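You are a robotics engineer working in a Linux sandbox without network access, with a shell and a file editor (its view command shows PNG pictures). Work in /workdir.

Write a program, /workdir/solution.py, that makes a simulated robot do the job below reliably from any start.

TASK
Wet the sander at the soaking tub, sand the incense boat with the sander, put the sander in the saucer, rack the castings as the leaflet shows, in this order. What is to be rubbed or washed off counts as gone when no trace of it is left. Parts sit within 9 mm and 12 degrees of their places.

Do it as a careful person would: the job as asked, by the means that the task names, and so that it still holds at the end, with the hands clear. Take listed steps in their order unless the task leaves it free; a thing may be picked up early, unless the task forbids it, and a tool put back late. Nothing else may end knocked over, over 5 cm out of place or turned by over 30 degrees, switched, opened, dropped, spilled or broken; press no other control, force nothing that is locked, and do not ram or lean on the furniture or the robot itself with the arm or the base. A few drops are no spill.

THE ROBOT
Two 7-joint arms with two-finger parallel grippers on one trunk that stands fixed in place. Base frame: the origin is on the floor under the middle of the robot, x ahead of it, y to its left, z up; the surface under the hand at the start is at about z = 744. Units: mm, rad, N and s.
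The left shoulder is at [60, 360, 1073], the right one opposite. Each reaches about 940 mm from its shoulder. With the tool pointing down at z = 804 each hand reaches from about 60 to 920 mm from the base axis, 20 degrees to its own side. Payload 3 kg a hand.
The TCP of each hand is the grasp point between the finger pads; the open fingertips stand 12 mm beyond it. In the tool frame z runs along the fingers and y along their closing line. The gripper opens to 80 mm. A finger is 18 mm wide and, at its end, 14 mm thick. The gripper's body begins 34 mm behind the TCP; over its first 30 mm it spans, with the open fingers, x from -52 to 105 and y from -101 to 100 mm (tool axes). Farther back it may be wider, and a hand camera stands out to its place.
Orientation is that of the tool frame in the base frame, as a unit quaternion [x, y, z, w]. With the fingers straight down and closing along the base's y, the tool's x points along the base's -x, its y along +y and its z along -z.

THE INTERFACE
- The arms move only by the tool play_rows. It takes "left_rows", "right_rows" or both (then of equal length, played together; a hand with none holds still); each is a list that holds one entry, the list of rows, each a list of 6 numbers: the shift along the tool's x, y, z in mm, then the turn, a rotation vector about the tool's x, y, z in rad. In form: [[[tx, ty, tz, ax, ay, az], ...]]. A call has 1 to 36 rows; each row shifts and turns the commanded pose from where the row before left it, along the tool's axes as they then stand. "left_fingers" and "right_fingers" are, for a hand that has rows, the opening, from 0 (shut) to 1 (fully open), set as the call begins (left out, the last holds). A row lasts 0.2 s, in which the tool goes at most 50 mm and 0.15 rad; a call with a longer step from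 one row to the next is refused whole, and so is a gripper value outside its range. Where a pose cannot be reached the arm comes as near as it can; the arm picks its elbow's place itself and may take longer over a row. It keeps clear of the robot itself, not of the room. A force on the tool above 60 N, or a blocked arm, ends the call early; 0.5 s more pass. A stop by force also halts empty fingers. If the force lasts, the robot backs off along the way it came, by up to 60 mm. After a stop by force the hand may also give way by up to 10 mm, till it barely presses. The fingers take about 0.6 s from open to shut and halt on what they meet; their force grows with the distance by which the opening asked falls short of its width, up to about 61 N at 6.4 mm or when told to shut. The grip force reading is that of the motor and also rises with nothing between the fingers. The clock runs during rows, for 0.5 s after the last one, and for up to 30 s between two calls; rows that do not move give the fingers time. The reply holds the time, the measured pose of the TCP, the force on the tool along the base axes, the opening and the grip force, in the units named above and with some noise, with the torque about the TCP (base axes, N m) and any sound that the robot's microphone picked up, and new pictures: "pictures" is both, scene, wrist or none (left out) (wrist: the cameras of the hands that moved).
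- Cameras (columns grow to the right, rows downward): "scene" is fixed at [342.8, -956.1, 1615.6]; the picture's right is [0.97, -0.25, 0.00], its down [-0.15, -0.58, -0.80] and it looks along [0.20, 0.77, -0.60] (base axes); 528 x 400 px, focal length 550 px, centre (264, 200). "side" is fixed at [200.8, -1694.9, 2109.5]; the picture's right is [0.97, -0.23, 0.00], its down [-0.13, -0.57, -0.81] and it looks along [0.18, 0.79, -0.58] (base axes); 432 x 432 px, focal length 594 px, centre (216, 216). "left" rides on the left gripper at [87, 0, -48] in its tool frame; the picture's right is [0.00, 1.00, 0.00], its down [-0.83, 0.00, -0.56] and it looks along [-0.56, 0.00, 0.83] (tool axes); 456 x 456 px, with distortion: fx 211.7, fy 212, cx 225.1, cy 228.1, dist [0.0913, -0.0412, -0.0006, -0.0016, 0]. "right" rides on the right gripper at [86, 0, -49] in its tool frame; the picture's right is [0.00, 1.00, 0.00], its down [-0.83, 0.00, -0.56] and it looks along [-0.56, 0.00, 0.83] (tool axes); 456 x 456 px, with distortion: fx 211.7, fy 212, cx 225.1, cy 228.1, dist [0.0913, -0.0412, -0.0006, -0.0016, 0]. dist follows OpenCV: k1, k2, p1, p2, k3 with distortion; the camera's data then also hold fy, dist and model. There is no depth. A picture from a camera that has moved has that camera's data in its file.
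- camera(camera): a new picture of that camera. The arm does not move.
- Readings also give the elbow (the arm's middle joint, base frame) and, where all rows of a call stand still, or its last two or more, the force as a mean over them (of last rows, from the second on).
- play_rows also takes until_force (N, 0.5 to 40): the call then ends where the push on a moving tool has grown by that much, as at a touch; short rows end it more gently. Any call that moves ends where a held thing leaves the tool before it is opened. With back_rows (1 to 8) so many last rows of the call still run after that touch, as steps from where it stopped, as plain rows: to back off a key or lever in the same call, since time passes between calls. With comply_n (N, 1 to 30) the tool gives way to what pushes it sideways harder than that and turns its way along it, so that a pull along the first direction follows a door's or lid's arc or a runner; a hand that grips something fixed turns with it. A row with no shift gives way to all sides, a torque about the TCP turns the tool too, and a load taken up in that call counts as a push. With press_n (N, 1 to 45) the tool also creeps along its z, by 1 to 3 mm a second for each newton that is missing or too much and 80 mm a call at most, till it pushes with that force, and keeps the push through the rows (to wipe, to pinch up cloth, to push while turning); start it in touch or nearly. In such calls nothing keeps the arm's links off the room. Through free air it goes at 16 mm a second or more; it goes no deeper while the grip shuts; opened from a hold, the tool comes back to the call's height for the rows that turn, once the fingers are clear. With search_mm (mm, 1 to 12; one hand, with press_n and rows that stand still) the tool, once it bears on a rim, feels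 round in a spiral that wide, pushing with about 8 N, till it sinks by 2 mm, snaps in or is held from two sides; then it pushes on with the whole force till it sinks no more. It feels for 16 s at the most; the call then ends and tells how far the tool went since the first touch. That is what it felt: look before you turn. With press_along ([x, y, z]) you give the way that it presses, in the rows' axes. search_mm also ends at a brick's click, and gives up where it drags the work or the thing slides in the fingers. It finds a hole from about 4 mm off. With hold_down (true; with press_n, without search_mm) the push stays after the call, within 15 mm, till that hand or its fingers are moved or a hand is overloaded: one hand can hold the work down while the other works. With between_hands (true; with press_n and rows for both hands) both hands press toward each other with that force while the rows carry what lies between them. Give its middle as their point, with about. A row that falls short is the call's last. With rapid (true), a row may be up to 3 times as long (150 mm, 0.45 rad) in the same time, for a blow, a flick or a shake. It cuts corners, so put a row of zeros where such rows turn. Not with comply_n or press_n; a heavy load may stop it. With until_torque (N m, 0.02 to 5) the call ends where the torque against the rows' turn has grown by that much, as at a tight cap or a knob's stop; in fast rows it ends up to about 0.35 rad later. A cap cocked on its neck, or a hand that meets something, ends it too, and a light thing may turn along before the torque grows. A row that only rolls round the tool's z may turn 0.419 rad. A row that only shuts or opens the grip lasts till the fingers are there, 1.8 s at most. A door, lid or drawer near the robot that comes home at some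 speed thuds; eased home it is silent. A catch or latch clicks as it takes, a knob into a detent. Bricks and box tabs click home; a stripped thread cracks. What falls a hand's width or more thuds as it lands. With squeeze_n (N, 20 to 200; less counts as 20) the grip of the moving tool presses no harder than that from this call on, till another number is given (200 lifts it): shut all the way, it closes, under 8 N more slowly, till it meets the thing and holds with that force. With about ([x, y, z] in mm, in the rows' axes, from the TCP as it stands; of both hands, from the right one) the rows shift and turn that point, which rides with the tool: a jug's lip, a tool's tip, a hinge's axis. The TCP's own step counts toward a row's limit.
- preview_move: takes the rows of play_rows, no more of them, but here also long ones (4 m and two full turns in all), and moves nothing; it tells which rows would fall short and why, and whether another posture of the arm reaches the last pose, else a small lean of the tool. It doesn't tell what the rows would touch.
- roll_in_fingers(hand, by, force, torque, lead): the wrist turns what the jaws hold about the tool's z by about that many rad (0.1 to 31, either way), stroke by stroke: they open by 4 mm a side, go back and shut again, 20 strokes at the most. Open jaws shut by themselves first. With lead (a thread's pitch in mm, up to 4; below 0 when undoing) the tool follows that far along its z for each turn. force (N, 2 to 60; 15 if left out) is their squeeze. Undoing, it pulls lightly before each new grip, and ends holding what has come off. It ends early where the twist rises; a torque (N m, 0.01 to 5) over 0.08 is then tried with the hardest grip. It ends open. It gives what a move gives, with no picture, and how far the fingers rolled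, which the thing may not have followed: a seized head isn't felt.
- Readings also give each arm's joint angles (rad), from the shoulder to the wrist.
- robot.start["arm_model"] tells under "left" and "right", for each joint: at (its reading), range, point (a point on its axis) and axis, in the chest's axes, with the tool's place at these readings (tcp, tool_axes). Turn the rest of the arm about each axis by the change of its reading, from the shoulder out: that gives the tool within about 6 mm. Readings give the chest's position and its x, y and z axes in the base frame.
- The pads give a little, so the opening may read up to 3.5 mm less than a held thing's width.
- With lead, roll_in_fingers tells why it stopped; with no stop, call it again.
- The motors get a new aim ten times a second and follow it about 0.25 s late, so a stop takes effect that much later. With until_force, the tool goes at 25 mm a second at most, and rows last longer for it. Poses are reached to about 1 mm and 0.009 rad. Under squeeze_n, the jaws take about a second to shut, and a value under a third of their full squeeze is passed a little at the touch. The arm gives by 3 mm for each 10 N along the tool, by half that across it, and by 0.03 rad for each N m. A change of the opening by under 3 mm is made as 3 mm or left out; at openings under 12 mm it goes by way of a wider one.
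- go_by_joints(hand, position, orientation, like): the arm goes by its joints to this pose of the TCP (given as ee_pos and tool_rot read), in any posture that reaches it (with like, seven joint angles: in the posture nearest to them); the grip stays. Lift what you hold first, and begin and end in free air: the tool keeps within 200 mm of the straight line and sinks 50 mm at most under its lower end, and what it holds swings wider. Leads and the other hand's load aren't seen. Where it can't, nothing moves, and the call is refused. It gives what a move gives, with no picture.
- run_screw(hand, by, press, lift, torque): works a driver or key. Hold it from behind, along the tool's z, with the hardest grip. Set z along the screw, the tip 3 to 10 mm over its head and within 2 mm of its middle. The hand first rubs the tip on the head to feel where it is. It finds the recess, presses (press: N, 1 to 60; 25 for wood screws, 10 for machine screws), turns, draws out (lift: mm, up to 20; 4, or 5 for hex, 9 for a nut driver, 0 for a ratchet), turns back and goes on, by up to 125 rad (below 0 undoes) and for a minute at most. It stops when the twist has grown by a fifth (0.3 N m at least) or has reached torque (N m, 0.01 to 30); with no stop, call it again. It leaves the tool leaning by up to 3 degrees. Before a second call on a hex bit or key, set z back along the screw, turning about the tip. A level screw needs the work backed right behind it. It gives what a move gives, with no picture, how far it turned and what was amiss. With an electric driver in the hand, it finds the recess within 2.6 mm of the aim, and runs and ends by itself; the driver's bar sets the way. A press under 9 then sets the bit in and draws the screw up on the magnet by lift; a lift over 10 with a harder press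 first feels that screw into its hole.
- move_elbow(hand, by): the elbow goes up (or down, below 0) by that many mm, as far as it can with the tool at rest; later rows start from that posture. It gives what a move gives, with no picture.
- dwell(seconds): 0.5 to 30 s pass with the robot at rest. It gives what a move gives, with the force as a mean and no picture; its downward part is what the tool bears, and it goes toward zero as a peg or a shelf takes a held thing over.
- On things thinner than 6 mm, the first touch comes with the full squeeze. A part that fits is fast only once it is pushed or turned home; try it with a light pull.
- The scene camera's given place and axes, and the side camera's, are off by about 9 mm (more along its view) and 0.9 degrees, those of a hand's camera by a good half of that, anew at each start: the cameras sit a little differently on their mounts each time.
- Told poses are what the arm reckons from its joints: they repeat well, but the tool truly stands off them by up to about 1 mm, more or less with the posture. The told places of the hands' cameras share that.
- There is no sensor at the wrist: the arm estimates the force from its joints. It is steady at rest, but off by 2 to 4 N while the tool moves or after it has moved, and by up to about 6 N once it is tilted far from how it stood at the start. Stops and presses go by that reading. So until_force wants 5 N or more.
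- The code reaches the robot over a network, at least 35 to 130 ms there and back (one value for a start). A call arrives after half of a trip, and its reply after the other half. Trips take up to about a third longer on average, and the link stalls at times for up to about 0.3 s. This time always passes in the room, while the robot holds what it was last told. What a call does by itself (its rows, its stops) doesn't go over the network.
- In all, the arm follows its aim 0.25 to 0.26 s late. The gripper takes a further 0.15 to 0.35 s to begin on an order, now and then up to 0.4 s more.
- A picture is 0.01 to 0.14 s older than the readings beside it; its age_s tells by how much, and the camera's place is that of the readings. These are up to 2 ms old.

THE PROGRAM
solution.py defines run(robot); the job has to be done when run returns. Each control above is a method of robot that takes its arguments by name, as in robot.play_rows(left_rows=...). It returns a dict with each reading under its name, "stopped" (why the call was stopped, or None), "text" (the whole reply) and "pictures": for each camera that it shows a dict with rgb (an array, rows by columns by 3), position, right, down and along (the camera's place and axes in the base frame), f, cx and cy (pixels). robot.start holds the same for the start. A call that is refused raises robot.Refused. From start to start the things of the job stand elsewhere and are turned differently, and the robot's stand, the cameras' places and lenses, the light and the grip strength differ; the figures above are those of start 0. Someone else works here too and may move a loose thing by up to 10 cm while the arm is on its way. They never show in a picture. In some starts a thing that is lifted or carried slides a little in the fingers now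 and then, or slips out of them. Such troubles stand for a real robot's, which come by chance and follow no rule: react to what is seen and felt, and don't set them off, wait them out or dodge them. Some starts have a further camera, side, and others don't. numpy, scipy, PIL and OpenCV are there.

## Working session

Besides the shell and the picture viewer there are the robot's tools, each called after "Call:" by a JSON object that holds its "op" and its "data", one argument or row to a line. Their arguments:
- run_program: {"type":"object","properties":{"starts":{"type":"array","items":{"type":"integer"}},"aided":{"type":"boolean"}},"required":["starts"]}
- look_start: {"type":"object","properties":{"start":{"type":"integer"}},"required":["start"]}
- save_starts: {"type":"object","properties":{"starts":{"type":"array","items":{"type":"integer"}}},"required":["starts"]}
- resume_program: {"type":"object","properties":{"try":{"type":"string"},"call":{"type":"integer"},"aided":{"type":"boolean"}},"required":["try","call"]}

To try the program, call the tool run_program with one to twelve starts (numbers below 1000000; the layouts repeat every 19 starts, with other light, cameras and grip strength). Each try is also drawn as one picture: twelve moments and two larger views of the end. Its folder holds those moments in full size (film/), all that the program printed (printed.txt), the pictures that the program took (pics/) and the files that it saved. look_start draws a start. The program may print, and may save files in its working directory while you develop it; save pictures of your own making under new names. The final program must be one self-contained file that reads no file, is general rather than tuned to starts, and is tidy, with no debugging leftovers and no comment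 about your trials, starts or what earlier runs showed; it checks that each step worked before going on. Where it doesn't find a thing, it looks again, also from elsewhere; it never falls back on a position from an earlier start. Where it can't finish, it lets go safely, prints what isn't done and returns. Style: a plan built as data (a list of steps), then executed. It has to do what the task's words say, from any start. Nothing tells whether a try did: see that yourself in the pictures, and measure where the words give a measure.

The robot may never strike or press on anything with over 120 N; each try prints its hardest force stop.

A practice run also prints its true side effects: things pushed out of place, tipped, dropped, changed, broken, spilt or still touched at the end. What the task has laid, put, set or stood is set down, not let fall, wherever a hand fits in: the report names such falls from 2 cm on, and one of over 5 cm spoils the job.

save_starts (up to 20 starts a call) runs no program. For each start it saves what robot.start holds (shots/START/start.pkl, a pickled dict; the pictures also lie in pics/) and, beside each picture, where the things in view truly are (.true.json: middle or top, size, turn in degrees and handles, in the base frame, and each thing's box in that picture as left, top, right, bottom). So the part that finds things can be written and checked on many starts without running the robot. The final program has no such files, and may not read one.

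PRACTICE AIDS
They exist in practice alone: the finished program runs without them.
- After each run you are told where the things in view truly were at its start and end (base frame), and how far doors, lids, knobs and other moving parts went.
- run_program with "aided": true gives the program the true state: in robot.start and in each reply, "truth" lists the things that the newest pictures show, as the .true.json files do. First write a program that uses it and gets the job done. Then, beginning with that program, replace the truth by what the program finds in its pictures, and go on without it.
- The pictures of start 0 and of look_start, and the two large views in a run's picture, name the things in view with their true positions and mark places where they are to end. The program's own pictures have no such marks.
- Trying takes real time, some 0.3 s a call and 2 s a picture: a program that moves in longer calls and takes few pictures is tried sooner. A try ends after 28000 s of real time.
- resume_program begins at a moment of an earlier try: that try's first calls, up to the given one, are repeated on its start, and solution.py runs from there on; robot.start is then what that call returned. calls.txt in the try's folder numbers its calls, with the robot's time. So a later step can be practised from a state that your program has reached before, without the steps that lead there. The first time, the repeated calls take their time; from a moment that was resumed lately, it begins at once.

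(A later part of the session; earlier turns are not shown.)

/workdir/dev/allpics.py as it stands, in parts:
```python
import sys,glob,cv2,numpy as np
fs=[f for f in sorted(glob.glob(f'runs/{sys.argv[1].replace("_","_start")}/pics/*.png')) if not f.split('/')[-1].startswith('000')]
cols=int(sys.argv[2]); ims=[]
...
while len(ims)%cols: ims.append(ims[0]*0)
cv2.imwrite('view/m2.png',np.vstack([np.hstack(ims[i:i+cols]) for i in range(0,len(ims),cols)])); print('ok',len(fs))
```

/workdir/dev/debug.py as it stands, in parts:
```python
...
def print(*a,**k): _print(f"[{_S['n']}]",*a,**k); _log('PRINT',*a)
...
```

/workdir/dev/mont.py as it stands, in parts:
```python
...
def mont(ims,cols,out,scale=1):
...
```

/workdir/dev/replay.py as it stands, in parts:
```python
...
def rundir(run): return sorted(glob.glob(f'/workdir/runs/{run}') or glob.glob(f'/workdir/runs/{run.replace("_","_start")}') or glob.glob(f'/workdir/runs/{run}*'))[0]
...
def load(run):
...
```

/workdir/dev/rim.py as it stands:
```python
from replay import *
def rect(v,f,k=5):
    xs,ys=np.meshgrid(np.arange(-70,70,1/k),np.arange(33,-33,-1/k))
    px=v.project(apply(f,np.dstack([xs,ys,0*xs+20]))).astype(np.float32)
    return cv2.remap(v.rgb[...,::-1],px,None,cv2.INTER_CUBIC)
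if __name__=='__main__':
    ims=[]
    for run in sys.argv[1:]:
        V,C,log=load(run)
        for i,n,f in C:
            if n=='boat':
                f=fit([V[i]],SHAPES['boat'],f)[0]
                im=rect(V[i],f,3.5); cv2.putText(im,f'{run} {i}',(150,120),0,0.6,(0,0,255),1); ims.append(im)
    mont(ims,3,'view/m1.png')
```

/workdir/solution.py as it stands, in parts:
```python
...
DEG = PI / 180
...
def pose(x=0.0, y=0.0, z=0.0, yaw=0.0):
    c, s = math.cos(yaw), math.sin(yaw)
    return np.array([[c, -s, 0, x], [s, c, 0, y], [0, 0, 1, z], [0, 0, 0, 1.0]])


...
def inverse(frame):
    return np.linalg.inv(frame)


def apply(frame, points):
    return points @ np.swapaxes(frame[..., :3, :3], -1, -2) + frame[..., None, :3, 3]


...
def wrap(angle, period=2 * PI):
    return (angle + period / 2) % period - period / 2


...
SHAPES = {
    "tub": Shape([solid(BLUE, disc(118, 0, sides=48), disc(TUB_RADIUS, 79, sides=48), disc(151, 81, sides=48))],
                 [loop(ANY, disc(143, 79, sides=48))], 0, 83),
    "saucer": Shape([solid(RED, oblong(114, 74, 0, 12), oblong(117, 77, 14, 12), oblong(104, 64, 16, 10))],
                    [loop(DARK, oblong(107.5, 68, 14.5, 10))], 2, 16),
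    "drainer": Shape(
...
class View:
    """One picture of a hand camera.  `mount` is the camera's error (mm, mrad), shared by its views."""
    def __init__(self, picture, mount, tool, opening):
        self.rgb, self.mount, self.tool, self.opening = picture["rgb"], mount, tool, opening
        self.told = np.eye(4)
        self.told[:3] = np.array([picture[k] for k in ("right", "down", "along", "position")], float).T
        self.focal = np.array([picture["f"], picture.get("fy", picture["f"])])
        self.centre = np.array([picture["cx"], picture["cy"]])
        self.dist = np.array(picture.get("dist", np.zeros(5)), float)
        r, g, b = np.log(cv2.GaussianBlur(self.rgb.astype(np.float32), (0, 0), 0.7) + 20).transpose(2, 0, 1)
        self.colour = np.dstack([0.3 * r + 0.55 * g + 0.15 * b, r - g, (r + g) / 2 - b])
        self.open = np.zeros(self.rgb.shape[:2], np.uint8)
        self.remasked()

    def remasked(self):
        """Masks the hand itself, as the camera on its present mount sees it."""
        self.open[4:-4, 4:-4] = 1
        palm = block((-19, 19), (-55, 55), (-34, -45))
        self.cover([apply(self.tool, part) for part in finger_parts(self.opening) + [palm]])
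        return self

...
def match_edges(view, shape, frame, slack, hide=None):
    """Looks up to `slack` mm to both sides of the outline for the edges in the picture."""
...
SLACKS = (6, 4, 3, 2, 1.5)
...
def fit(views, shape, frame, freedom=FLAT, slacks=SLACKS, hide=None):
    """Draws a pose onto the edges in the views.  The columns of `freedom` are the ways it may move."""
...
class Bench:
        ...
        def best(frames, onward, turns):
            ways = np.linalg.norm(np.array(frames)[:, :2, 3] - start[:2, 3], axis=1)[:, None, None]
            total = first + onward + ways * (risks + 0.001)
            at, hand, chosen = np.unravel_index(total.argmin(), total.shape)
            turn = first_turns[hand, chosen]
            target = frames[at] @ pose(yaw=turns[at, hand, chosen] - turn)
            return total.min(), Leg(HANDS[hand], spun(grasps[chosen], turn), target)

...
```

View /workdir/view/m1.png

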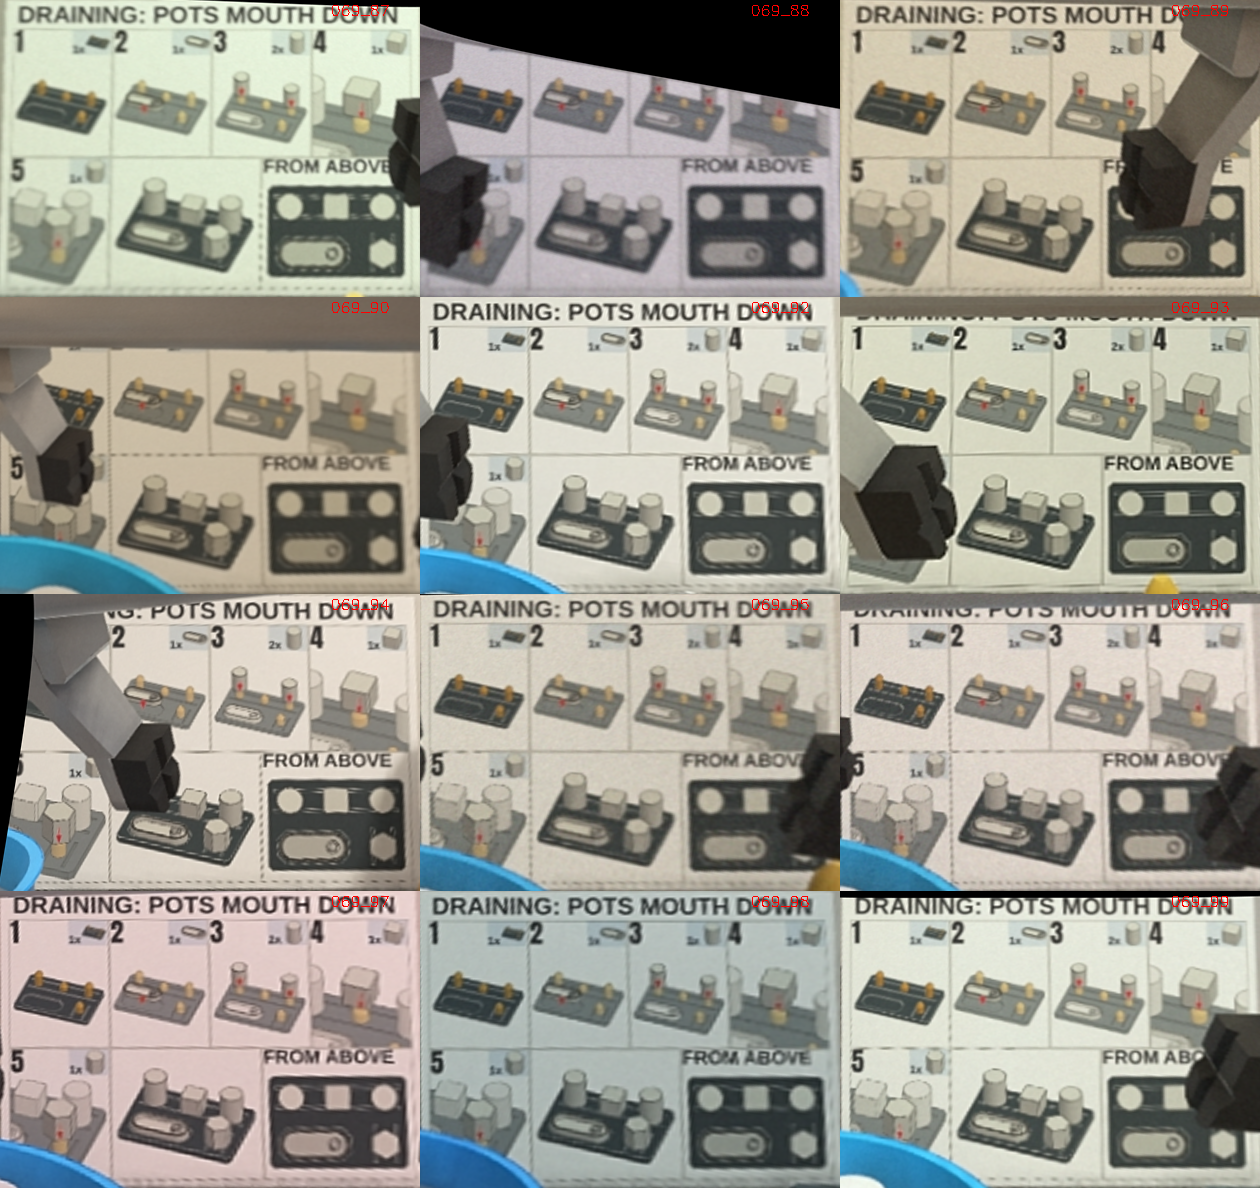

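Call:
{"op": "run_program", "data": {
  "starts": [100,101,102,103,104,105,106,107,108,109,110,111]
}}

```text
start 100: the program ran to its end; ended at 988 s after 381 calls; force stops 0; side effects: none; picture: runs/070_start100/film.png
truly, at the start (base frame, mm): sander middle [565.0, 79.0, 767.0], turned 59.0 degrees; soaking tub middle [587.0, 299.0, 788.0], turned 101.0 degrees; incense boat middle [727.0, 80.0, 757.0], turned 21.0 degrees; saucer top [537.0, -95.0, 750.0], turned 102.0 degrees; peg drainer middle [729.0, -179.0, 783.0], turned -92.0 degrees; taper pot middle [657.0, 261.0, 785.0], turned 101.0 degrees; taper pot middle [625.0, 370.0, 785.0], turned 101.0 degrees; cube pot middle [517.0, 337.0, 773.0], turned 101.0 degrees; six-sided pot middle [549.0, 229.0, 778.0], turned 101.0 degrees; saucer middle [537.0, -95.0, 755.0], turned -78.0 degrees; liner flask middle [741.0, -425.0, 801.0], turned -81.0 degrees; drainer leaflet middle [944.0, 55.0, 880.0], turned -80.0 degrees; soap pump middle [836.0, -450.0, 809.0], turned -81.0 degrees
truly, at the end (base frame, mm): sander middle [537.0, -96.0, 771.0], turned 103.0 degrees; soaking tub middle [587.0, 299.0, 788.0], turned 101.0 degrees; incense boat middle [690.0, -132.0, 770.0], turned -92.0 degrees; saucer top [538.0, -95.0, 750.0], turned 102.0 degrees; peg drainer middle [729.0, -179.0, 783.0], turned -92.0 degrees; taper pot middle [769.0, -272.0, 799.0], turned 22.0 degrees; taper pot middle [779.0, -94.0, 799.0], turned 44.0 degrees; cube pot middle [777.0, -182.0, 787.0], turned -2.0 degrees; six-sided pot middle [685.0, -266.0, 792.0], turned 28.0 degrees
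lay the boat ready: the left hand did not close on the boat as it should
The job is done.

start 101: the program ran to its end; ended at 925 s after 356 calls; force stops 0; side effects: none; picture: runs/070_start101/film.png
truly, at the start (base frame, mm): sander middle [595.0, 23.0, 769.0], turned 112.0 degrees; soaking tub middle [540.0, 289.0, 790.0], turned 99.0 degrees; incense boat middle [723.0, 54.0, 759.0], turned -98.0 degrees; saucer top [548.0, -144.0, 752.0], turned 101.0 degrees; peg drainer middle [727.0, -172.0, 785.0], turned -75.0 degrees; taper pot middle [608.0, 247.0, 787.0], turned 99.0 degrees; taper pot middle [582.0, 357.0, 787.0], turned 99.0 degrees; cube pot middle [472.0, 331.0, 775.0], turned 99.0 degrees; six-sided pot middle [498.0, 221.0, 780.0], turned 99.0 degrees; saucer middle [548.0, -144.0, 757.0], turned -79.0 degrees; liner flask middle [719.0, -437.0, 803.0], turned -78.0 degrees; soap pump middle [815.0, -458.0, 811.0], turned -78.0 degrees
truly, at the end (base frame, mm): sander middle [549.0, -145.0, 773.0], turned 102.0 degrees; soaking tub middle [540.0, 289.0, 790.0], turned 99.0 degrees; incense boat middle [676.0, -141.0, 772.0], turned -75.0 degrees; saucer top [548.0, -144.0, 752.0], turned 101.0 degrees; peg drainer middle [727.0, -172.0, 785.0], turned -75.0 degrees; taper pot middle [798.0, -246.0, 801.0], turned 51.0 degrees; taper pot middle [749.0, -76.0, 801.0], turned -17.0 degrees; cube pot middle [773.0, -159.0, 789.0], turned 15.0 degrees; six-sided pot middle [710.0, -269.0, 794.0], turned 44.0 degrees
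The job is done.

start 102: the program ran to its end; ended at 1157 s after 461 calls; force stops 0; side effects: none; picture: runs/070_start102/film.png
truly, at the start (base frame, mm): sander middle [624.0, -167.0, 770.0], turned 178.0 degrees; soaking tub middle [591.0, 129.0, 791.0], turned 91.0 degrees; incense boat middle [561.0, -72.0, 760.0], turned -176.0 degrees; saucer top [487.0, -340.0, 753.0], turned 80.0 degrees; peg drainer middle [656.0, -405.0, 786.0], turned -88.0 degrees; taper pot middle [653.0, 78.0, 788.0], turned 91.0 degrees; taper pot middle [642.0, 191.0, 788.0], turned 91.0 degrees; cube pot middle [529.0, 180.0, 776.0], turned 91.0 degrees; six-sided pot middle [540.0, 67.0, 781.0], turned 91.0 degrees; saucer middle [487.0, -340.0, 758.0], turned -100.0 degrees; liner flask middle [622.0, -629.0, 804.0], turned -89.0 degrees
truly, at the end (base frame, mm): sander middle [488.0, -341.0, 774.0], turned -100.0 degrees; soaking tub middle [591.0, 129.0, 791.0], turned 91.0 degrees; incense boat middle [613.0, -363.0, 773.0], turned -88.0 degrees; saucer top [487.0, -340.0, 753.0], turned 80.0 degrees; peg drainer middle [656.0, -405.0, 786.0], turned -88.0 degrees; taper pot middle [707.0, -492.0, 802.0], turned 74.0 degrees; taper pot middle [701.0, -317.0, 802.0], turned 100.0 degrees; cube pot middle [703.0, -403.0, 790.0], turned -88.0 degrees; six-sided pot middle [619.0, -494.0, 795.0], turned 32.0 degrees; saucer middle [487.0, -340.0, 758.0], turned -100.0 degrees
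wet the sander at the soaking tub: the right hand fell short: stopped in row 6 (right hand): the held thing left the tool; the commanded pose is now the measured one
rack the cube pot: the right hand fell short: stopped in row 4 (right hand): the held thing left the tool; the commanded pose is now the measured one
rack the cube pot: the right hand fell short: stopped in row 5 (right hand): the held thing left the tool; the commanded pose is now the measured one
rack the cube pot: the right hand fell short: stopped in row 4 (right hand): the held thing left the tool; the commanded pose is now the measured one
The job is done.

start 103: the program ran to its end; ended at 1131 s after 462 calls; force stops 0; side effects: none; picture: runs/070_start103/film.png
truly, at the start (base frame, mm): sander middle [613.0, -123.0, 765.0], turned -157.0 degrees; soaking tub middle [724.0, 94.0, 786.0], turned 84.0 degrees; incense boat middle [746.0, -174.0, 755.0], turned -31.0 degrees; saucer top [595.0, -301.0, 748.0], turned 90.0 degrees; peg drainer middle [753.0, -395.0, 781.0], turned -103.0 degrees; taper pot middle [780.0, 36.0, 783.0], turned 84.0 degrees; taper pot middle [782.0, 149.0, 783.0], turned 84.0 degrees; cube pot middle [669.0, 152.0, 771.0], turned 84.0 degrees; six-sided pot middle [666.0, 39.0, 776.0], turned 84.0 degrees; saucer middle [595.0, -301.0, 753.0], turned -90.0 degrees; liner flask middle [664.0, -662.0, 799.0], turned -96.0 degrees; soap holder middle [553.0, -710.0, 757.0], turned -96.0 degrees; soap pump middle [749.0, -712.0, 807.0], turned -96.0 degrees; dispenser sleeve middle [654.0, -746.0, 787.0], turned -96.0 degrees
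truly, at the end (base frame, mm): sander middle [595.0, -302.0, 769.0], turned 91.0 degrees; soaking tub middle [724.0, 94.0, 786.0], turned 84.0 degrees; incense boat middle [724.0, -343.0, 768.0], turned -103.0 degrees; saucer top [595.0, -301.0, 748.0], turned 90.0 degrees; peg drainer middle [753.0, -395.0, 781.0], turned -103.0 degrees; taper pot middle [780.0, -493.0, 797.0], turned 18.0 degrees; taper pot middle [820.0, -321.0, 797.0], turned 30.0 degrees; cube pot middle [800.0, -406.0, 785.0], turned -14.0 degrees; six-sided pot middle [691.0, -471.0, 790.0], turned 17.0 degrees
sand the incense boat: the right hand met something on its way down to the boat
The job is done.

start 104: the program ran to its end; ended at 1061 s after 428 calls; force stops 0; side effects: none; picture: runs/070_start104/film.png
truly, at the start (base frame, mm): sander middle [582.0, -214.0, 761.0], turned -21.0 degrees; soaking tub middle [686.0, 30.0, 783.0], turned 87.0 degrees; incense boat middle [737.0, -295.0, 751.0], turned -3.0 degrees; saucer top [536.0, -358.0, 745.0], turned 87.0 degrees; peg drainer middle [703.0, -482.0, 777.0], turned -97.0 degrees; taper pot middle [744.0, -24.0, 779.0], turned 87.0 degrees; taper pot middle [741.0, 89.0, 779.0], turned 87.0 degrees; cube pot middle [628.0, 85.0, 767.0], turned 87.0 degrees; six-sided pot middle [631.0, -28.0, 772.0], turned 87.0 degrees; saucer middle [536.0, -358.0, 749.0], turned -93.0 degrees; liner flask middle [665.0, -720.0, 795.0], turned -95.0 degrees
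truly, at the end (base frame, mm): sander middle [536.0, -360.0, 765.0], turned -93.0 degrees; soaking tub middle [686.0, 30.0, 783.0], turned 87.0 degrees; incense boat middle [668.0, -431.0, 764.0], turned -98.0 degrees; saucer top [536.0, -358.0, 745.0], turned 87.0 degrees; peg drainer middle [703.0, -482.0, 777.0], turned -97.0 degrees; taper pot middle [739.0, -574.0, 793.0], turned 83.0 degrees; taper pot middle [760.0, -401.0, 793.0], turned 77.0 degrees; cube pot middle [750.0, -488.0, 781.0], turned -7.0 degrees; six-sided pot middle [651.0, -564.0, 786.0], turned 22.0 degrees; saucer middle [536.0, -358.0, 749.0], turned -93.0 degrees
sand the incense boat: the right hand fell short: stopped in row 19 (right hand): the held thing left the tool; the commanded pose is now the measured one
rack the cube pot: the left hand fell short: stopped in row 13 (left hand): the held thing left the tool; the commanded pose is now the measured one
The job is done.

start 105: the program ran to its end; ended at 910 s after 359 calls; force stops 0; side effects: none; picture: runs/070_start105/film.png
truly, at the start (base frame, mm): sander middle [473.0, -95.0, 750.0], turned 178.0 degrees; soaking tub middle [526.0, 217.0, 772.0], turned 105.0 degrees; incense boat middle [584.0, -40.0, 740.0], turned 57.0 degrees; saucer top [521.0, -339.0, 734.0], turned 99.0 degrees; peg drainer middle [680.0, -251.0, 766.0], turned -71.0 degrees; taper pot middle [598.0, 183.0, 768.0], turned 105.0 degrees; taper pot middle [559.0, 290.0, 768.0], turned 105.0 degrees; cube pot middle [453.0, 251.0, 756.0], turned 105.0 degrees; six-sided pot middle [492.0, 145.0, 761.0], turned 105.0 degrees; drainer leaflet middle [854.0, 50.0, 863.0], turned -74.0 degrees; saucer middle [521.0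, -339.0, 738.0], turned -81.0 degrees
truly, at the end (base frame, mm): sander middle [521.0, -341.0, 754.0], turned 99.0 degrees; soaking tub middle [526.0, 217.0, 772.0], turned 105.0 degrees; incense boat middle [626.0, -222.0, 753.0], turned -71.0 degrees; saucer top [522.0, -339.0, 734.0], turned 99.0 degrees; peg drainer middle [680.0, -251.0, 766.0], turned -71.0 degrees; taper pot middle [754.0, -319.0, 782.0], turned 3.0 degrees; taper pot middle [696.0, -152.0, 782.0], turned 99.0 degrees; cube pot middle [726.0, -237.0, 770.0], turned 19.0 degrees; six-sided pot middle [670.0, -348.0, 775.0], turned 169.0 degrees; saucer middle [522.0, -339.0, 738.0], turned -81.0 degrees
look over the bench: the left hand fell short: out of reach
The job is done.

start 106: the program ran to its end; ended at 1081 s after 423 calls; force stops 0; side effects: none; picture: runs/070_start106/film.png
truly, at the start (base frame, mm): sander middle [508.0, -144.0, 762.0], turned 38.0 degrees; soaking tub middle [613.0, 164.0, 783.0], turned 88.0 degrees; incense boat middle [685.0, -87.0, 752.0], turned 162.0 degrees; saucer top [508.0, -269.0, 745.0], turned 96.0 degrees; peg drainer middle [665.0, -338.0, 778.0], turned 89.0 degrees; taper pot middle [672.0, 110.0, 780.0], turned 88.0 degrees; taper pot middle [667.0, 223.0, 780.0], turned 88.0 degrees; cube pot middle [554.0, 218.0, 768.0], turned 88.0 degrees; six-sided pot middle [558.0, 105.0, 773.0], turned 88.0 degrees; saucer middle [508.0, -269.0, 750.0], turned -84.0 degrees
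truly, at the end (base frame, mm): sander middle [507.0, -267.0, 766.0], turned 96.0 degrees; soaking tub middle [613.0, 164.0, 783.0], turned 88.0 degrees; incense boat middle [705.0, -384.0, 765.0], turned 88.0 degrees; saucer top [508.0, -270.0, 745.0], turned 96.0 degrees; peg drainer middle [665.0, -338.0, 778.0], turned 89.0 degrees; taper pot middle [617.0, -425.0, 794.0], turned 1.0 degrees; taper pot middle [618.0, -249.0, 794.0], turned 16.0 degrees; cube pot middle [617.0, -337.0, 782.0], turned -1.0 degrees; six-sided pot middle [709.0, -250.0, 787.0], turned 89.0 degrees; saucer middle [508.0, -270.0, 750.0], turned -84.0 degrees
rack the incense boat: the right hand fell short: stopped in row 24 (right hand): the held thing left the tool; the commanded pose is now the measured one
rack the six-sided pot: the right hand fell short: stopped in row 5 (right hand): the held thing left the tool; the commanded pose is now the measured one
The job is done.

start 107: the program ran to its end; ended at 1133 s after 466 calls; force stops 0; side effects: none; picture: runs/070_start107/film.png
truly, at the start (base frame, mm): sander middle [565.0, 59.0, 763.0], turned 154.0 degrees; soaking tub middle [577.0, 409.0, 784.0], turned 105.0 degrees; incense boat middle [683.0, 198.0, 753.0], turned 0.0 degrees; saucer top [589.0, -70.0, 746.0], turned 91.0 degrees; peg drainer middle [783.0, -74.0, 779.0], turned -84.0 degrees; taper pot middle [650.0, 375.0, 781.0], turned 105.0 degrees; taper pot middle [611.0, 481.0, 781.0], turned 105.0 degrees; cube pot middle [505.0, 443.0, 769.0], turned 105.0 degrees; six-sided pot middle [543.0, 336.0, 774.0], turned 105.0 degrees; saucer middle [589.0, -70.0, 751.0], turned -89.0 degrees; liner flask middle [797.0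, -318.0, 797.0], turned -75.0 degrees; soap holder middle [711.0, -403.0, 755.0], turned -75.0 degrees; soap pump middle [894.0, -333.0, 805.0], turned -75.0 degrees; dispenser sleeve middle [819.0, -400.0, 785.0], turned -75.0 degrees; pump stand middle [904.0, -331.0, 782.0], turned -75.0 degrees
truly, at the end (base frame, mm): sander middle [590.0, -69.0, 767.0], turned 90.0 degrees; soaking tub middle [577.0, 409.0, 784.0], turned 105.0 degrees; incense boat middle [737.0, -34.0, 766.0], turned -84.0 degrees; saucer top [590.0, -70.0, 746.0], turned 91.0 degrees; peg drainer middle [783.0, -74.0, 779.0], turned -84.0 degrees; taper pot middle [839.0, -156.0, 795.0], turned 99.0 degrees; taper pot middle [822.0, 17.0, 795.0], turned -1.0 degrees; cube pot middle [830.0, -69.0, 783.0], turned 96.0 degrees; six-sided pot middle [749.0, -167.0, 788.0], turned 155.0 degrees
rack the incense boat: the left hand fell short: stopped in row 6 (left hand): the held thing left the tool; the commanded pose is now the measured one
rack the cube pot: the right hand fell short: stopped in row 6 (right hand): the held thing left the tool; the commanded pose is now the measured one
The job is done.

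start 108: the program ran to its end; ended at 929 s after 359 calls; force stops 0; side effects: none; picture: runs/070_start108/film.png
truly, at the start (base frame, mm): sander middle [532.0, -185.0, 759.0], turned 79.0 degrees; soaking tub middle [661.0, 46.0, 781.0], turned 82.0 degrees; incense boat middle [656.0, -191.0, 749.0], turned 163.0 degrees; saucer top [471.0, -323.0, 743.0], turned -109.0 degrees; peg drainer middle [612.0, -432.0, 775.0], turned -101.0 degrees; taper pot middle [714.0, -13.0, 777.0], turned 82.0 degrees; taper pot middle [720.0, 100.0, 777.0], turned 82.0 degrees; cube pot middle [607.0, 105.0, 765.0], turned 82.0 degrees; six-sided pot middle [601.0, -8.0, 770.0], turned 82.0 degrees; saucer middle [471.0, -323.0, 747.0], turned 71.0 degrees
truly, at the end (base frame, mm): sander middle [471.0, -325.0, 763.0], turned 71.0 degrees; soaking tub middle [661.0, 46.0, 781.0], turned 82.0 degrees; incense boat middle [582.0, -380.0, 762.0], turned -102.0 degrees; saucer top [471.0, -323.0, 743.0], turned -109.0 degrees; peg drainer middle [612.0, -432.0, 775.0], turned -101.0 degrees; taper pot middle [643.0, -528.0, 791.0], turned -26.0 degrees; taper pot middle [677.0, -355.0, 791.0], turned 68.0 degrees; cube pot middle [660.0, -442.0, 779.0], turned -12.0 degrees; six-sided pot middle [556.0, -512.0, 784.0], turned 18.0 degrees; saucer middle [471.0, -323.0, 747.0], turned 71.0 degrees
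The job is done.

start 109: the program ran to its end; ended at 1154 s after 457 calls; force stops 0; side effects: none; picture: runs/070_start109/film.png
truly, at the start (base frame, mm): sander middle [486.0, 26.0, 759.0], turned 109.0 degrees; soaking tub middle [548.0, 253.0, 781.0], turned 103.0 degrees; incense boat middle [621.0, -10.0, 749.0], turned -119.0 degrees; saucer top [495.0, -107.0, 743.0], turned -59.0 degrees; peg drainer middle [677.0, -253.0, 775.0], turned 12.0 degrees; taper pot middle [619.0, 217.0, 777.0], turned 103.0 degrees; taper pot middle [584.0, 325.0, 777.0], turned 103.0 degrees; cube pot middle [476.0, 289.0, 765.0], turned 103.0 degrees; six-sided pot middle [512.0, 182.0, 770.0], turned 103.0 degrees; saucer middle [495.0, -107.0, 747.0], turned 121.0 degrees; liner flask middle [697.0, -440.0, 793.0], turned -77.0 degrees; soap holder middle [608.0, -522.0, 751.0], turned -77.0 degrees
truly, at the end (base frame, mm): sander middle [496.0, -109.0, 763.0], turned 122.0 degrees; soaking tub middle [548.0, 253.0, 781.0], turned 103.0 degrees; incense boat middle [642.0, -303.0, 762.0], turned 11.0 degrees; saucer top [495.0, -107.0, 743.0], turned -58.0 degrees; peg drainer middle [677.0, -253.0, 775.0], turned 12.0 degrees; taper pot middle [754.0, -189.0, 791.0], turned 89.0 degrees; taper pot middle [582.0, -226.0, 791.0], turned -44.0 degrees; cube pot middle [667.0, -203.0, 779.0], turned 103.0 degrees; six-sided pot middle [772.0, -276.0, 784.0], turned 73.0 degrees
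sand the incense boat: the left hand fell short: stopped in row 4 (left hand): the held thing left the tool; the commanded pose is now the measured one
rack the cube pot: the left hand fell short: stopped in row 6 (left hand): the held thing left the tool; the commanded pose is now the measured one
rack the six-sided pot: the right hand fell short: stopped in row 4 (right hand): the held thing left the tool; the commanded pose is now the measured one
The job is done.

start 110: the program ran to its end; ended at 1332 s after 552 calls; force stops 0; side effects: none; picture: runs/070_start110/film.png
truly, at the start (base frame, mm): sander middle [602.0, -92.0, 764.0], turned -180.0 degrees; soaking tub middle [670.0, 196.0, 785.0], turned 94.0 degrees; incense boat middle [762.0, -45.0, 754.0], turned 113.0 degrees; saucer top [552.0, -199.0, 747.0], turned 104.0 degrees; peg drainer middle [734.0, -306.0, 780.0], turned -77.0 degrees; taper pot middle [735.0, 149.0, 782.0], turned 94.0 degrees; taper pot middle [717.0, 261.0, 782.0], turned 94.0 degrees; cube pot middle [605.0, 243.0, 770.0], turned 94.0 degrees; six-sided pot middle [623.0, 131.0, 775.0], turned 94.0 degrees; saucer middle [552.0, -199.0, 752.0], turned -76.0 degrees
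truly, at the end (base frame, mm): sander middle [552.0, -201.0, 768.0], turned 104.0 degrees; soaking tub middle [670.0, 196.0, 785.0], turned 94.0 degrees; incense boat middle [684.0, -271.0, 767.0], turned -77.0 degrees; saucer top [552.0, -199.0, 747.0], turned 104.0 degrees; peg drainer middle [734.0, -306.0, 780.0], turned -77.0 degrees; taper pot middle [759.0, -210.0, 796.0], turned 109.0 degrees; taper pot middle [799.0, -380.0, 796.0], turned 25.0 degrees; cube pot middle [779.0, -295.0, 784.0], turned 14.0 degrees; six-sided pot middle [714.0, -400.0, 789.0], turned 43.0 degrees
rack the other taper pot: the right hand fell short: stopped in row 10 (right hand): the held thing left the tool; the commanded pose is now the measured one
rack the other taper pot: the right hand fell short: stopped in row 14 (right hand): the held thing left the tool; the commanded pose is now the measured one
rack the cube pot: the left hand fell short: stopped in row 5 (left hand): the held thing left the tool; the commanded pose is now the measured one
rack the cube pot: the left hand fell short: stopped in row 7 (left hand): the held thing left the tool; the commanded pose is now the measured one
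The job is done.

start 111: the program ran to its end; ended at 1000 s after 406 calls; force stops 0; side effects: none; picture: runs/070_start111/film.png
truly, at the start (base frame, mm): sander middle [609.0, -61.0, 762.0], turned 35.0 degrees; soaking tub middle [621.0, 194.0, 783.0], turned 94.0 degrees; incense boat middle [788.0, -33.0, 752.0], turned -73.0 degrees; saucer top [546.0, -244.0, 745.0], turned 99.0 degrees; peg drainer middle [733.0, -296.0, 778.0], turned -99.0 degrees; taper pot middle [686.0, 147.0, 780.0], turned 94.0 degrees; taper pot middle [667.0, 259.0, 780.0], turned 94.0 degrees; cube pot middle [556.0, 241.0, 768.0], turned 94.0 degrees; six-sided pot middle [574.0, 129.0, 773.0], turned 94.0 degrees; saucer middle [546.0, -244.0, 750.0], turned -81.0 degrees; liner flask middle [719.0, -552.0, 796.0], turned -86.0 degrees
truly, at the end (base frame, mm): sander middle [547.0, -245.0, 766.0], turned 99.0 degrees; soaking tub middle [621.0, 194.0, 783.0], turned 94.0 degrees; incense boat middle [700.0, -244.0, 765.0], turned -100.0 degrees; saucer top [546.0, -244.0, 745.0], turned 99.0 degrees; peg drainer middle [733.0, -296.0, 778.0], turned -99.0 degrees; taper pot middle [764.0, -390.0, 794.0], turned 60.0 degrees; taper pot middle [793.0, -218.0, 794.0], turned 27.0 degrees; cube pot middle [780.0, -304.0, 782.0], turned -10.0 degrees; six-sided pot middle [678.0, -376.0, 787.0], turned 21.0 degrees
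rack the incense boat: the right hand met something on its way down to the boat
The job is done.
```

```bash
cd /workdir; export OMP_NUM_THREADS=1 OPENBLAS_NUM_THREADS=1; cp solution.py dev/solution_070.py; cat > dev/end070.txt <<'E'
070_100 537 -96 771 103  538 -95 750 102  729 -179 783 -92  690 -132 770 -92  769 -272 799 0  779 -94 799 0  777 -182 787 -2  685 -266 792 28
070_101 549 -145 773 102  548 -144 752 101  727 -172 785 -75  676 -141 772 -75  798 -246 801 0  749 -76 801 0  773 -159 789 15  710 -269 794 44
070_102 488 -341 774 -100  487 -340 753 80  656 -405 786 -88  613 -363 773 -88  707 -492 802 0  701 -317 802 0  703 -403 790 -88  619 -494 795 32
070_103 595 -302 769 91  595 -301 748 90  753 -395 781 -103  724 -343 768 -103  780 -493 797 0  820 -321 797 0  800 -406 785 -14  691 -471 790 17
070_104 536 -360 765 -93  536 -358 745 87  703 -482 777 -97  668 -431 764 -98  739 -574 793 0  760 -401 793 0  750 -488 781 -7  651 -564 786 22
070_105 521 -341 754 99  522 -339 734 99  680 -251 766 -71  626 -222 753 -71  754 -319 782 0  696 -152 782 0  726 -237 770 19  670 -348 775 169
070_106 507 -267 766 96  508 -270 745 96  665 -338 778 89  705 -384 765 88  617 -425 794 0  618 -249 794 0  617 -337 782 -1  709 -250 787 89
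070_107 590 -69 767 90  590 -70 746 91  783 -74 779 -84  737 -34 766 -84  839 -156 795 0  822 17 795 0  830 -69 783 96  749 -167 788 155
070_108 471 -325 763 71  471 -323 743 -109  612 -432 775 -101  582 -380 762 -102  643 -528 791 0  677 -355 791 0  660 -442 779 -12  556 -512 784 18
070_109 496 -109 763 122  495 -107 743 -58  677 -253 775 12  642 -303 762 11  754 -189 791 0  582 -226 791 0  667 -203 779 103  772 -276 784 73
070_110 552 -201 768 104  552 -199 747 104  734 -306 780 -77  684 -271 767 -77  759 -210 796 0  799 -380 796 0  779 -295 784 14  714 -400 789 43
070_111 547 -245 766 99  546 -244 745 99  733 -296 778 -99  700 -244 765 -100  764 -390 794 0  793 -218 794 0  780 -304 782 -10  678 -376 787 21
E
cat > dev/judge.py <<'E'
from rim import *
ims=[];ends=[]
for line in open(sys.argv[1]):
    run,*v=line.split(); sa,sc,dr,bo,t1,t2,cu,sx=np.array(v,float).reshape(-1,4)
    D=pose(*dr[:3],dr[3]*DEG); loc=lambda p:apply(inverse(D),p[None,:3])[0]
    d=[np.linalg.norm(sa[:3]-sc[:3]-[0,0,20.5]),np.linalg.norm(loc(bo)-[-45.5,-42,-13])]
    a,b=sorted([loc(t1),loc(t2)],key=lambda p:p[0]); d+=[np.linalg.norm(a-[-88,47,16]),np.linalg.norm(b-[88,47,16]),np.linalg.norm(loc(cu)-[0,47,4]),np.linalg.norm(loc(sx)-[88,-42,9])]
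    an=[wrap(sa[3]-sc[3],180),wrap(bo[3]-dr[3],360),wrap(cu[3]-dr[3],90),wrap(sx[3]-dr[3],60)]
    print(run,'mm',np.round(d,1),'deg',np.round(an),'OK' if max(d)<9 and max(map(abs,an))<12 else 'BAD')
    f=pose(*bo[:2],bo[2]-10,bo[3]*DEG); best=None
    files=sorted(glob.glob(rundir(run)+'/pics/*.png'),key=lambda f:int(f.split('/')[-1].split('_')[0]))
    for fn in files[len(files)//3:]:
        p=json.load(open(fn[:-3]+'json')); p['rgb']=np.ascontiguousarray(cv2.imread(fn)[...,::-1])
        dist=math.dist(p['position'],f[:3,3])
        if dist>260: continue
        vw=View(p,np.zeros(6),np.eye(4),80); vw.tool=vw.told@inverse(np.array([[0,-.826,-.563,87],[1,0,0,0],[0,-.563,.826,-48],[0,0,0,1]])); vw.remasked()
        g,s=max((fit([vw],SHAPES['boat'],pose(dx,dy)@f,np.diag([30,30,10,.02,.02,.5]),(9,7)+SLACKS) for dx in(-6,0,6) for dy in(-6,0,6)),key=lambda r:r[1])
        m=match_edges(vw,SHAPES['boat'],g,1.5)
        if m and m.share>.97 and (best is None or s-dist/1000>best[0]): best=(s-dist/1000,vw,g,fn)
    im=rect(best[1],best[2],3); cv2.putText(im,run+' '+best[3].split('/')[-1][:3],(60,95),0,0.5,(0,0,255),1); ims.append(im)
    im=cv2.resize(cv2.imread(files[-1]),(330,330)); cv2.putText(im,run,(5,320),0,0.5,(0,0,255),1); ends.append(im)
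mont(ims,3,'view/m1.png'); mont(ends,4,'view/m2.png')
E
python3 dev/judge.py dev/end070.txt && echo ok; head -30 runs/070_start105/calls.txt | tr '\n' ';'
```

```text
070_100 mm [1.5 1.4 1.3 5.2 1.7 1.2] deg [1. 0. 0. 0.] OK
070_101 mm [1.5 2.5 1.3 3.1 1.  1.4] deg [ 1.  0.  0. -1.] OK
070_102 mm [1.5 2.1 1.9 1.2 0.4 1.9] deg [0. 0. 0. 0.] OK
070_103 mm [1.1 2.5 1.8 2.  1.3 1.3] deg [ 1.  0. -1.  0.] OK
070_104 mm [2.1 1.4 0.7 1.1 0.4 0.5] deg [ 0. -1.  0. -1.] OK
070_105 mm [2.3 0.6 0.5 0.9 2.  1.1] deg [0. 0. 0. 0.] OK
070_106 mm [3.2 1.2 0.6 1.6 1.  0.9] deg [ 0. -1.  0.  0.] OK
070_107 mm [1.1 1.  2.  0.6 0.3 1.8] deg [-1.  0.  0. -1.] OK
070_108 mm [2.1 2.6 2.1 1.8 2.1 2.6] deg [ 0. -1. -1. -1.] OK
070_109 mm [2.3 0.9 1.1 0.7 4.  0.3] deg [ 0. -1.  1.  1.] OK
070_110 mm [2.1 1.2 1.  1.3 0.9 1.6] deg [0. 0. 1. 0.] OK
070_111 mm [1.5 1.5 1.6 1.7 0.9 0.4] deg [ 0. -1. -1.  0.] OK
ok
1 4.2 s play_rows;2 5.0 s go_by_joints;3 7.4 s play_rows;4 7.4 s camera;5 10.8 s play_rows;6 10.8 s camera;7 14.4 s play_rows;8 14.4 s camera;9 17.2 s play_rows;10 17.2 s camera;11 20.8 s play_rows;12 20.8 s camera;13 51.8 s play_rows;14 52.9 s go_by_joints;15 56.0 s play_rows;16 56.2 s camera;17 58.5 s play_rows;18 59.6 s play_rows;19 61.0 s play_rows;20 62.3 s play_rows;21 63.5 s play_rows;22 64.8 s play_rows;23 66.1 s play_rows;24 70.3 s play_rows;25 71.5 s move_elbow;26 72.4 s go_by_joints;27 77.5 s play_rows;28 77.6 s camera;29 80.9 s play_rows;30 81.0 s camera;
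```

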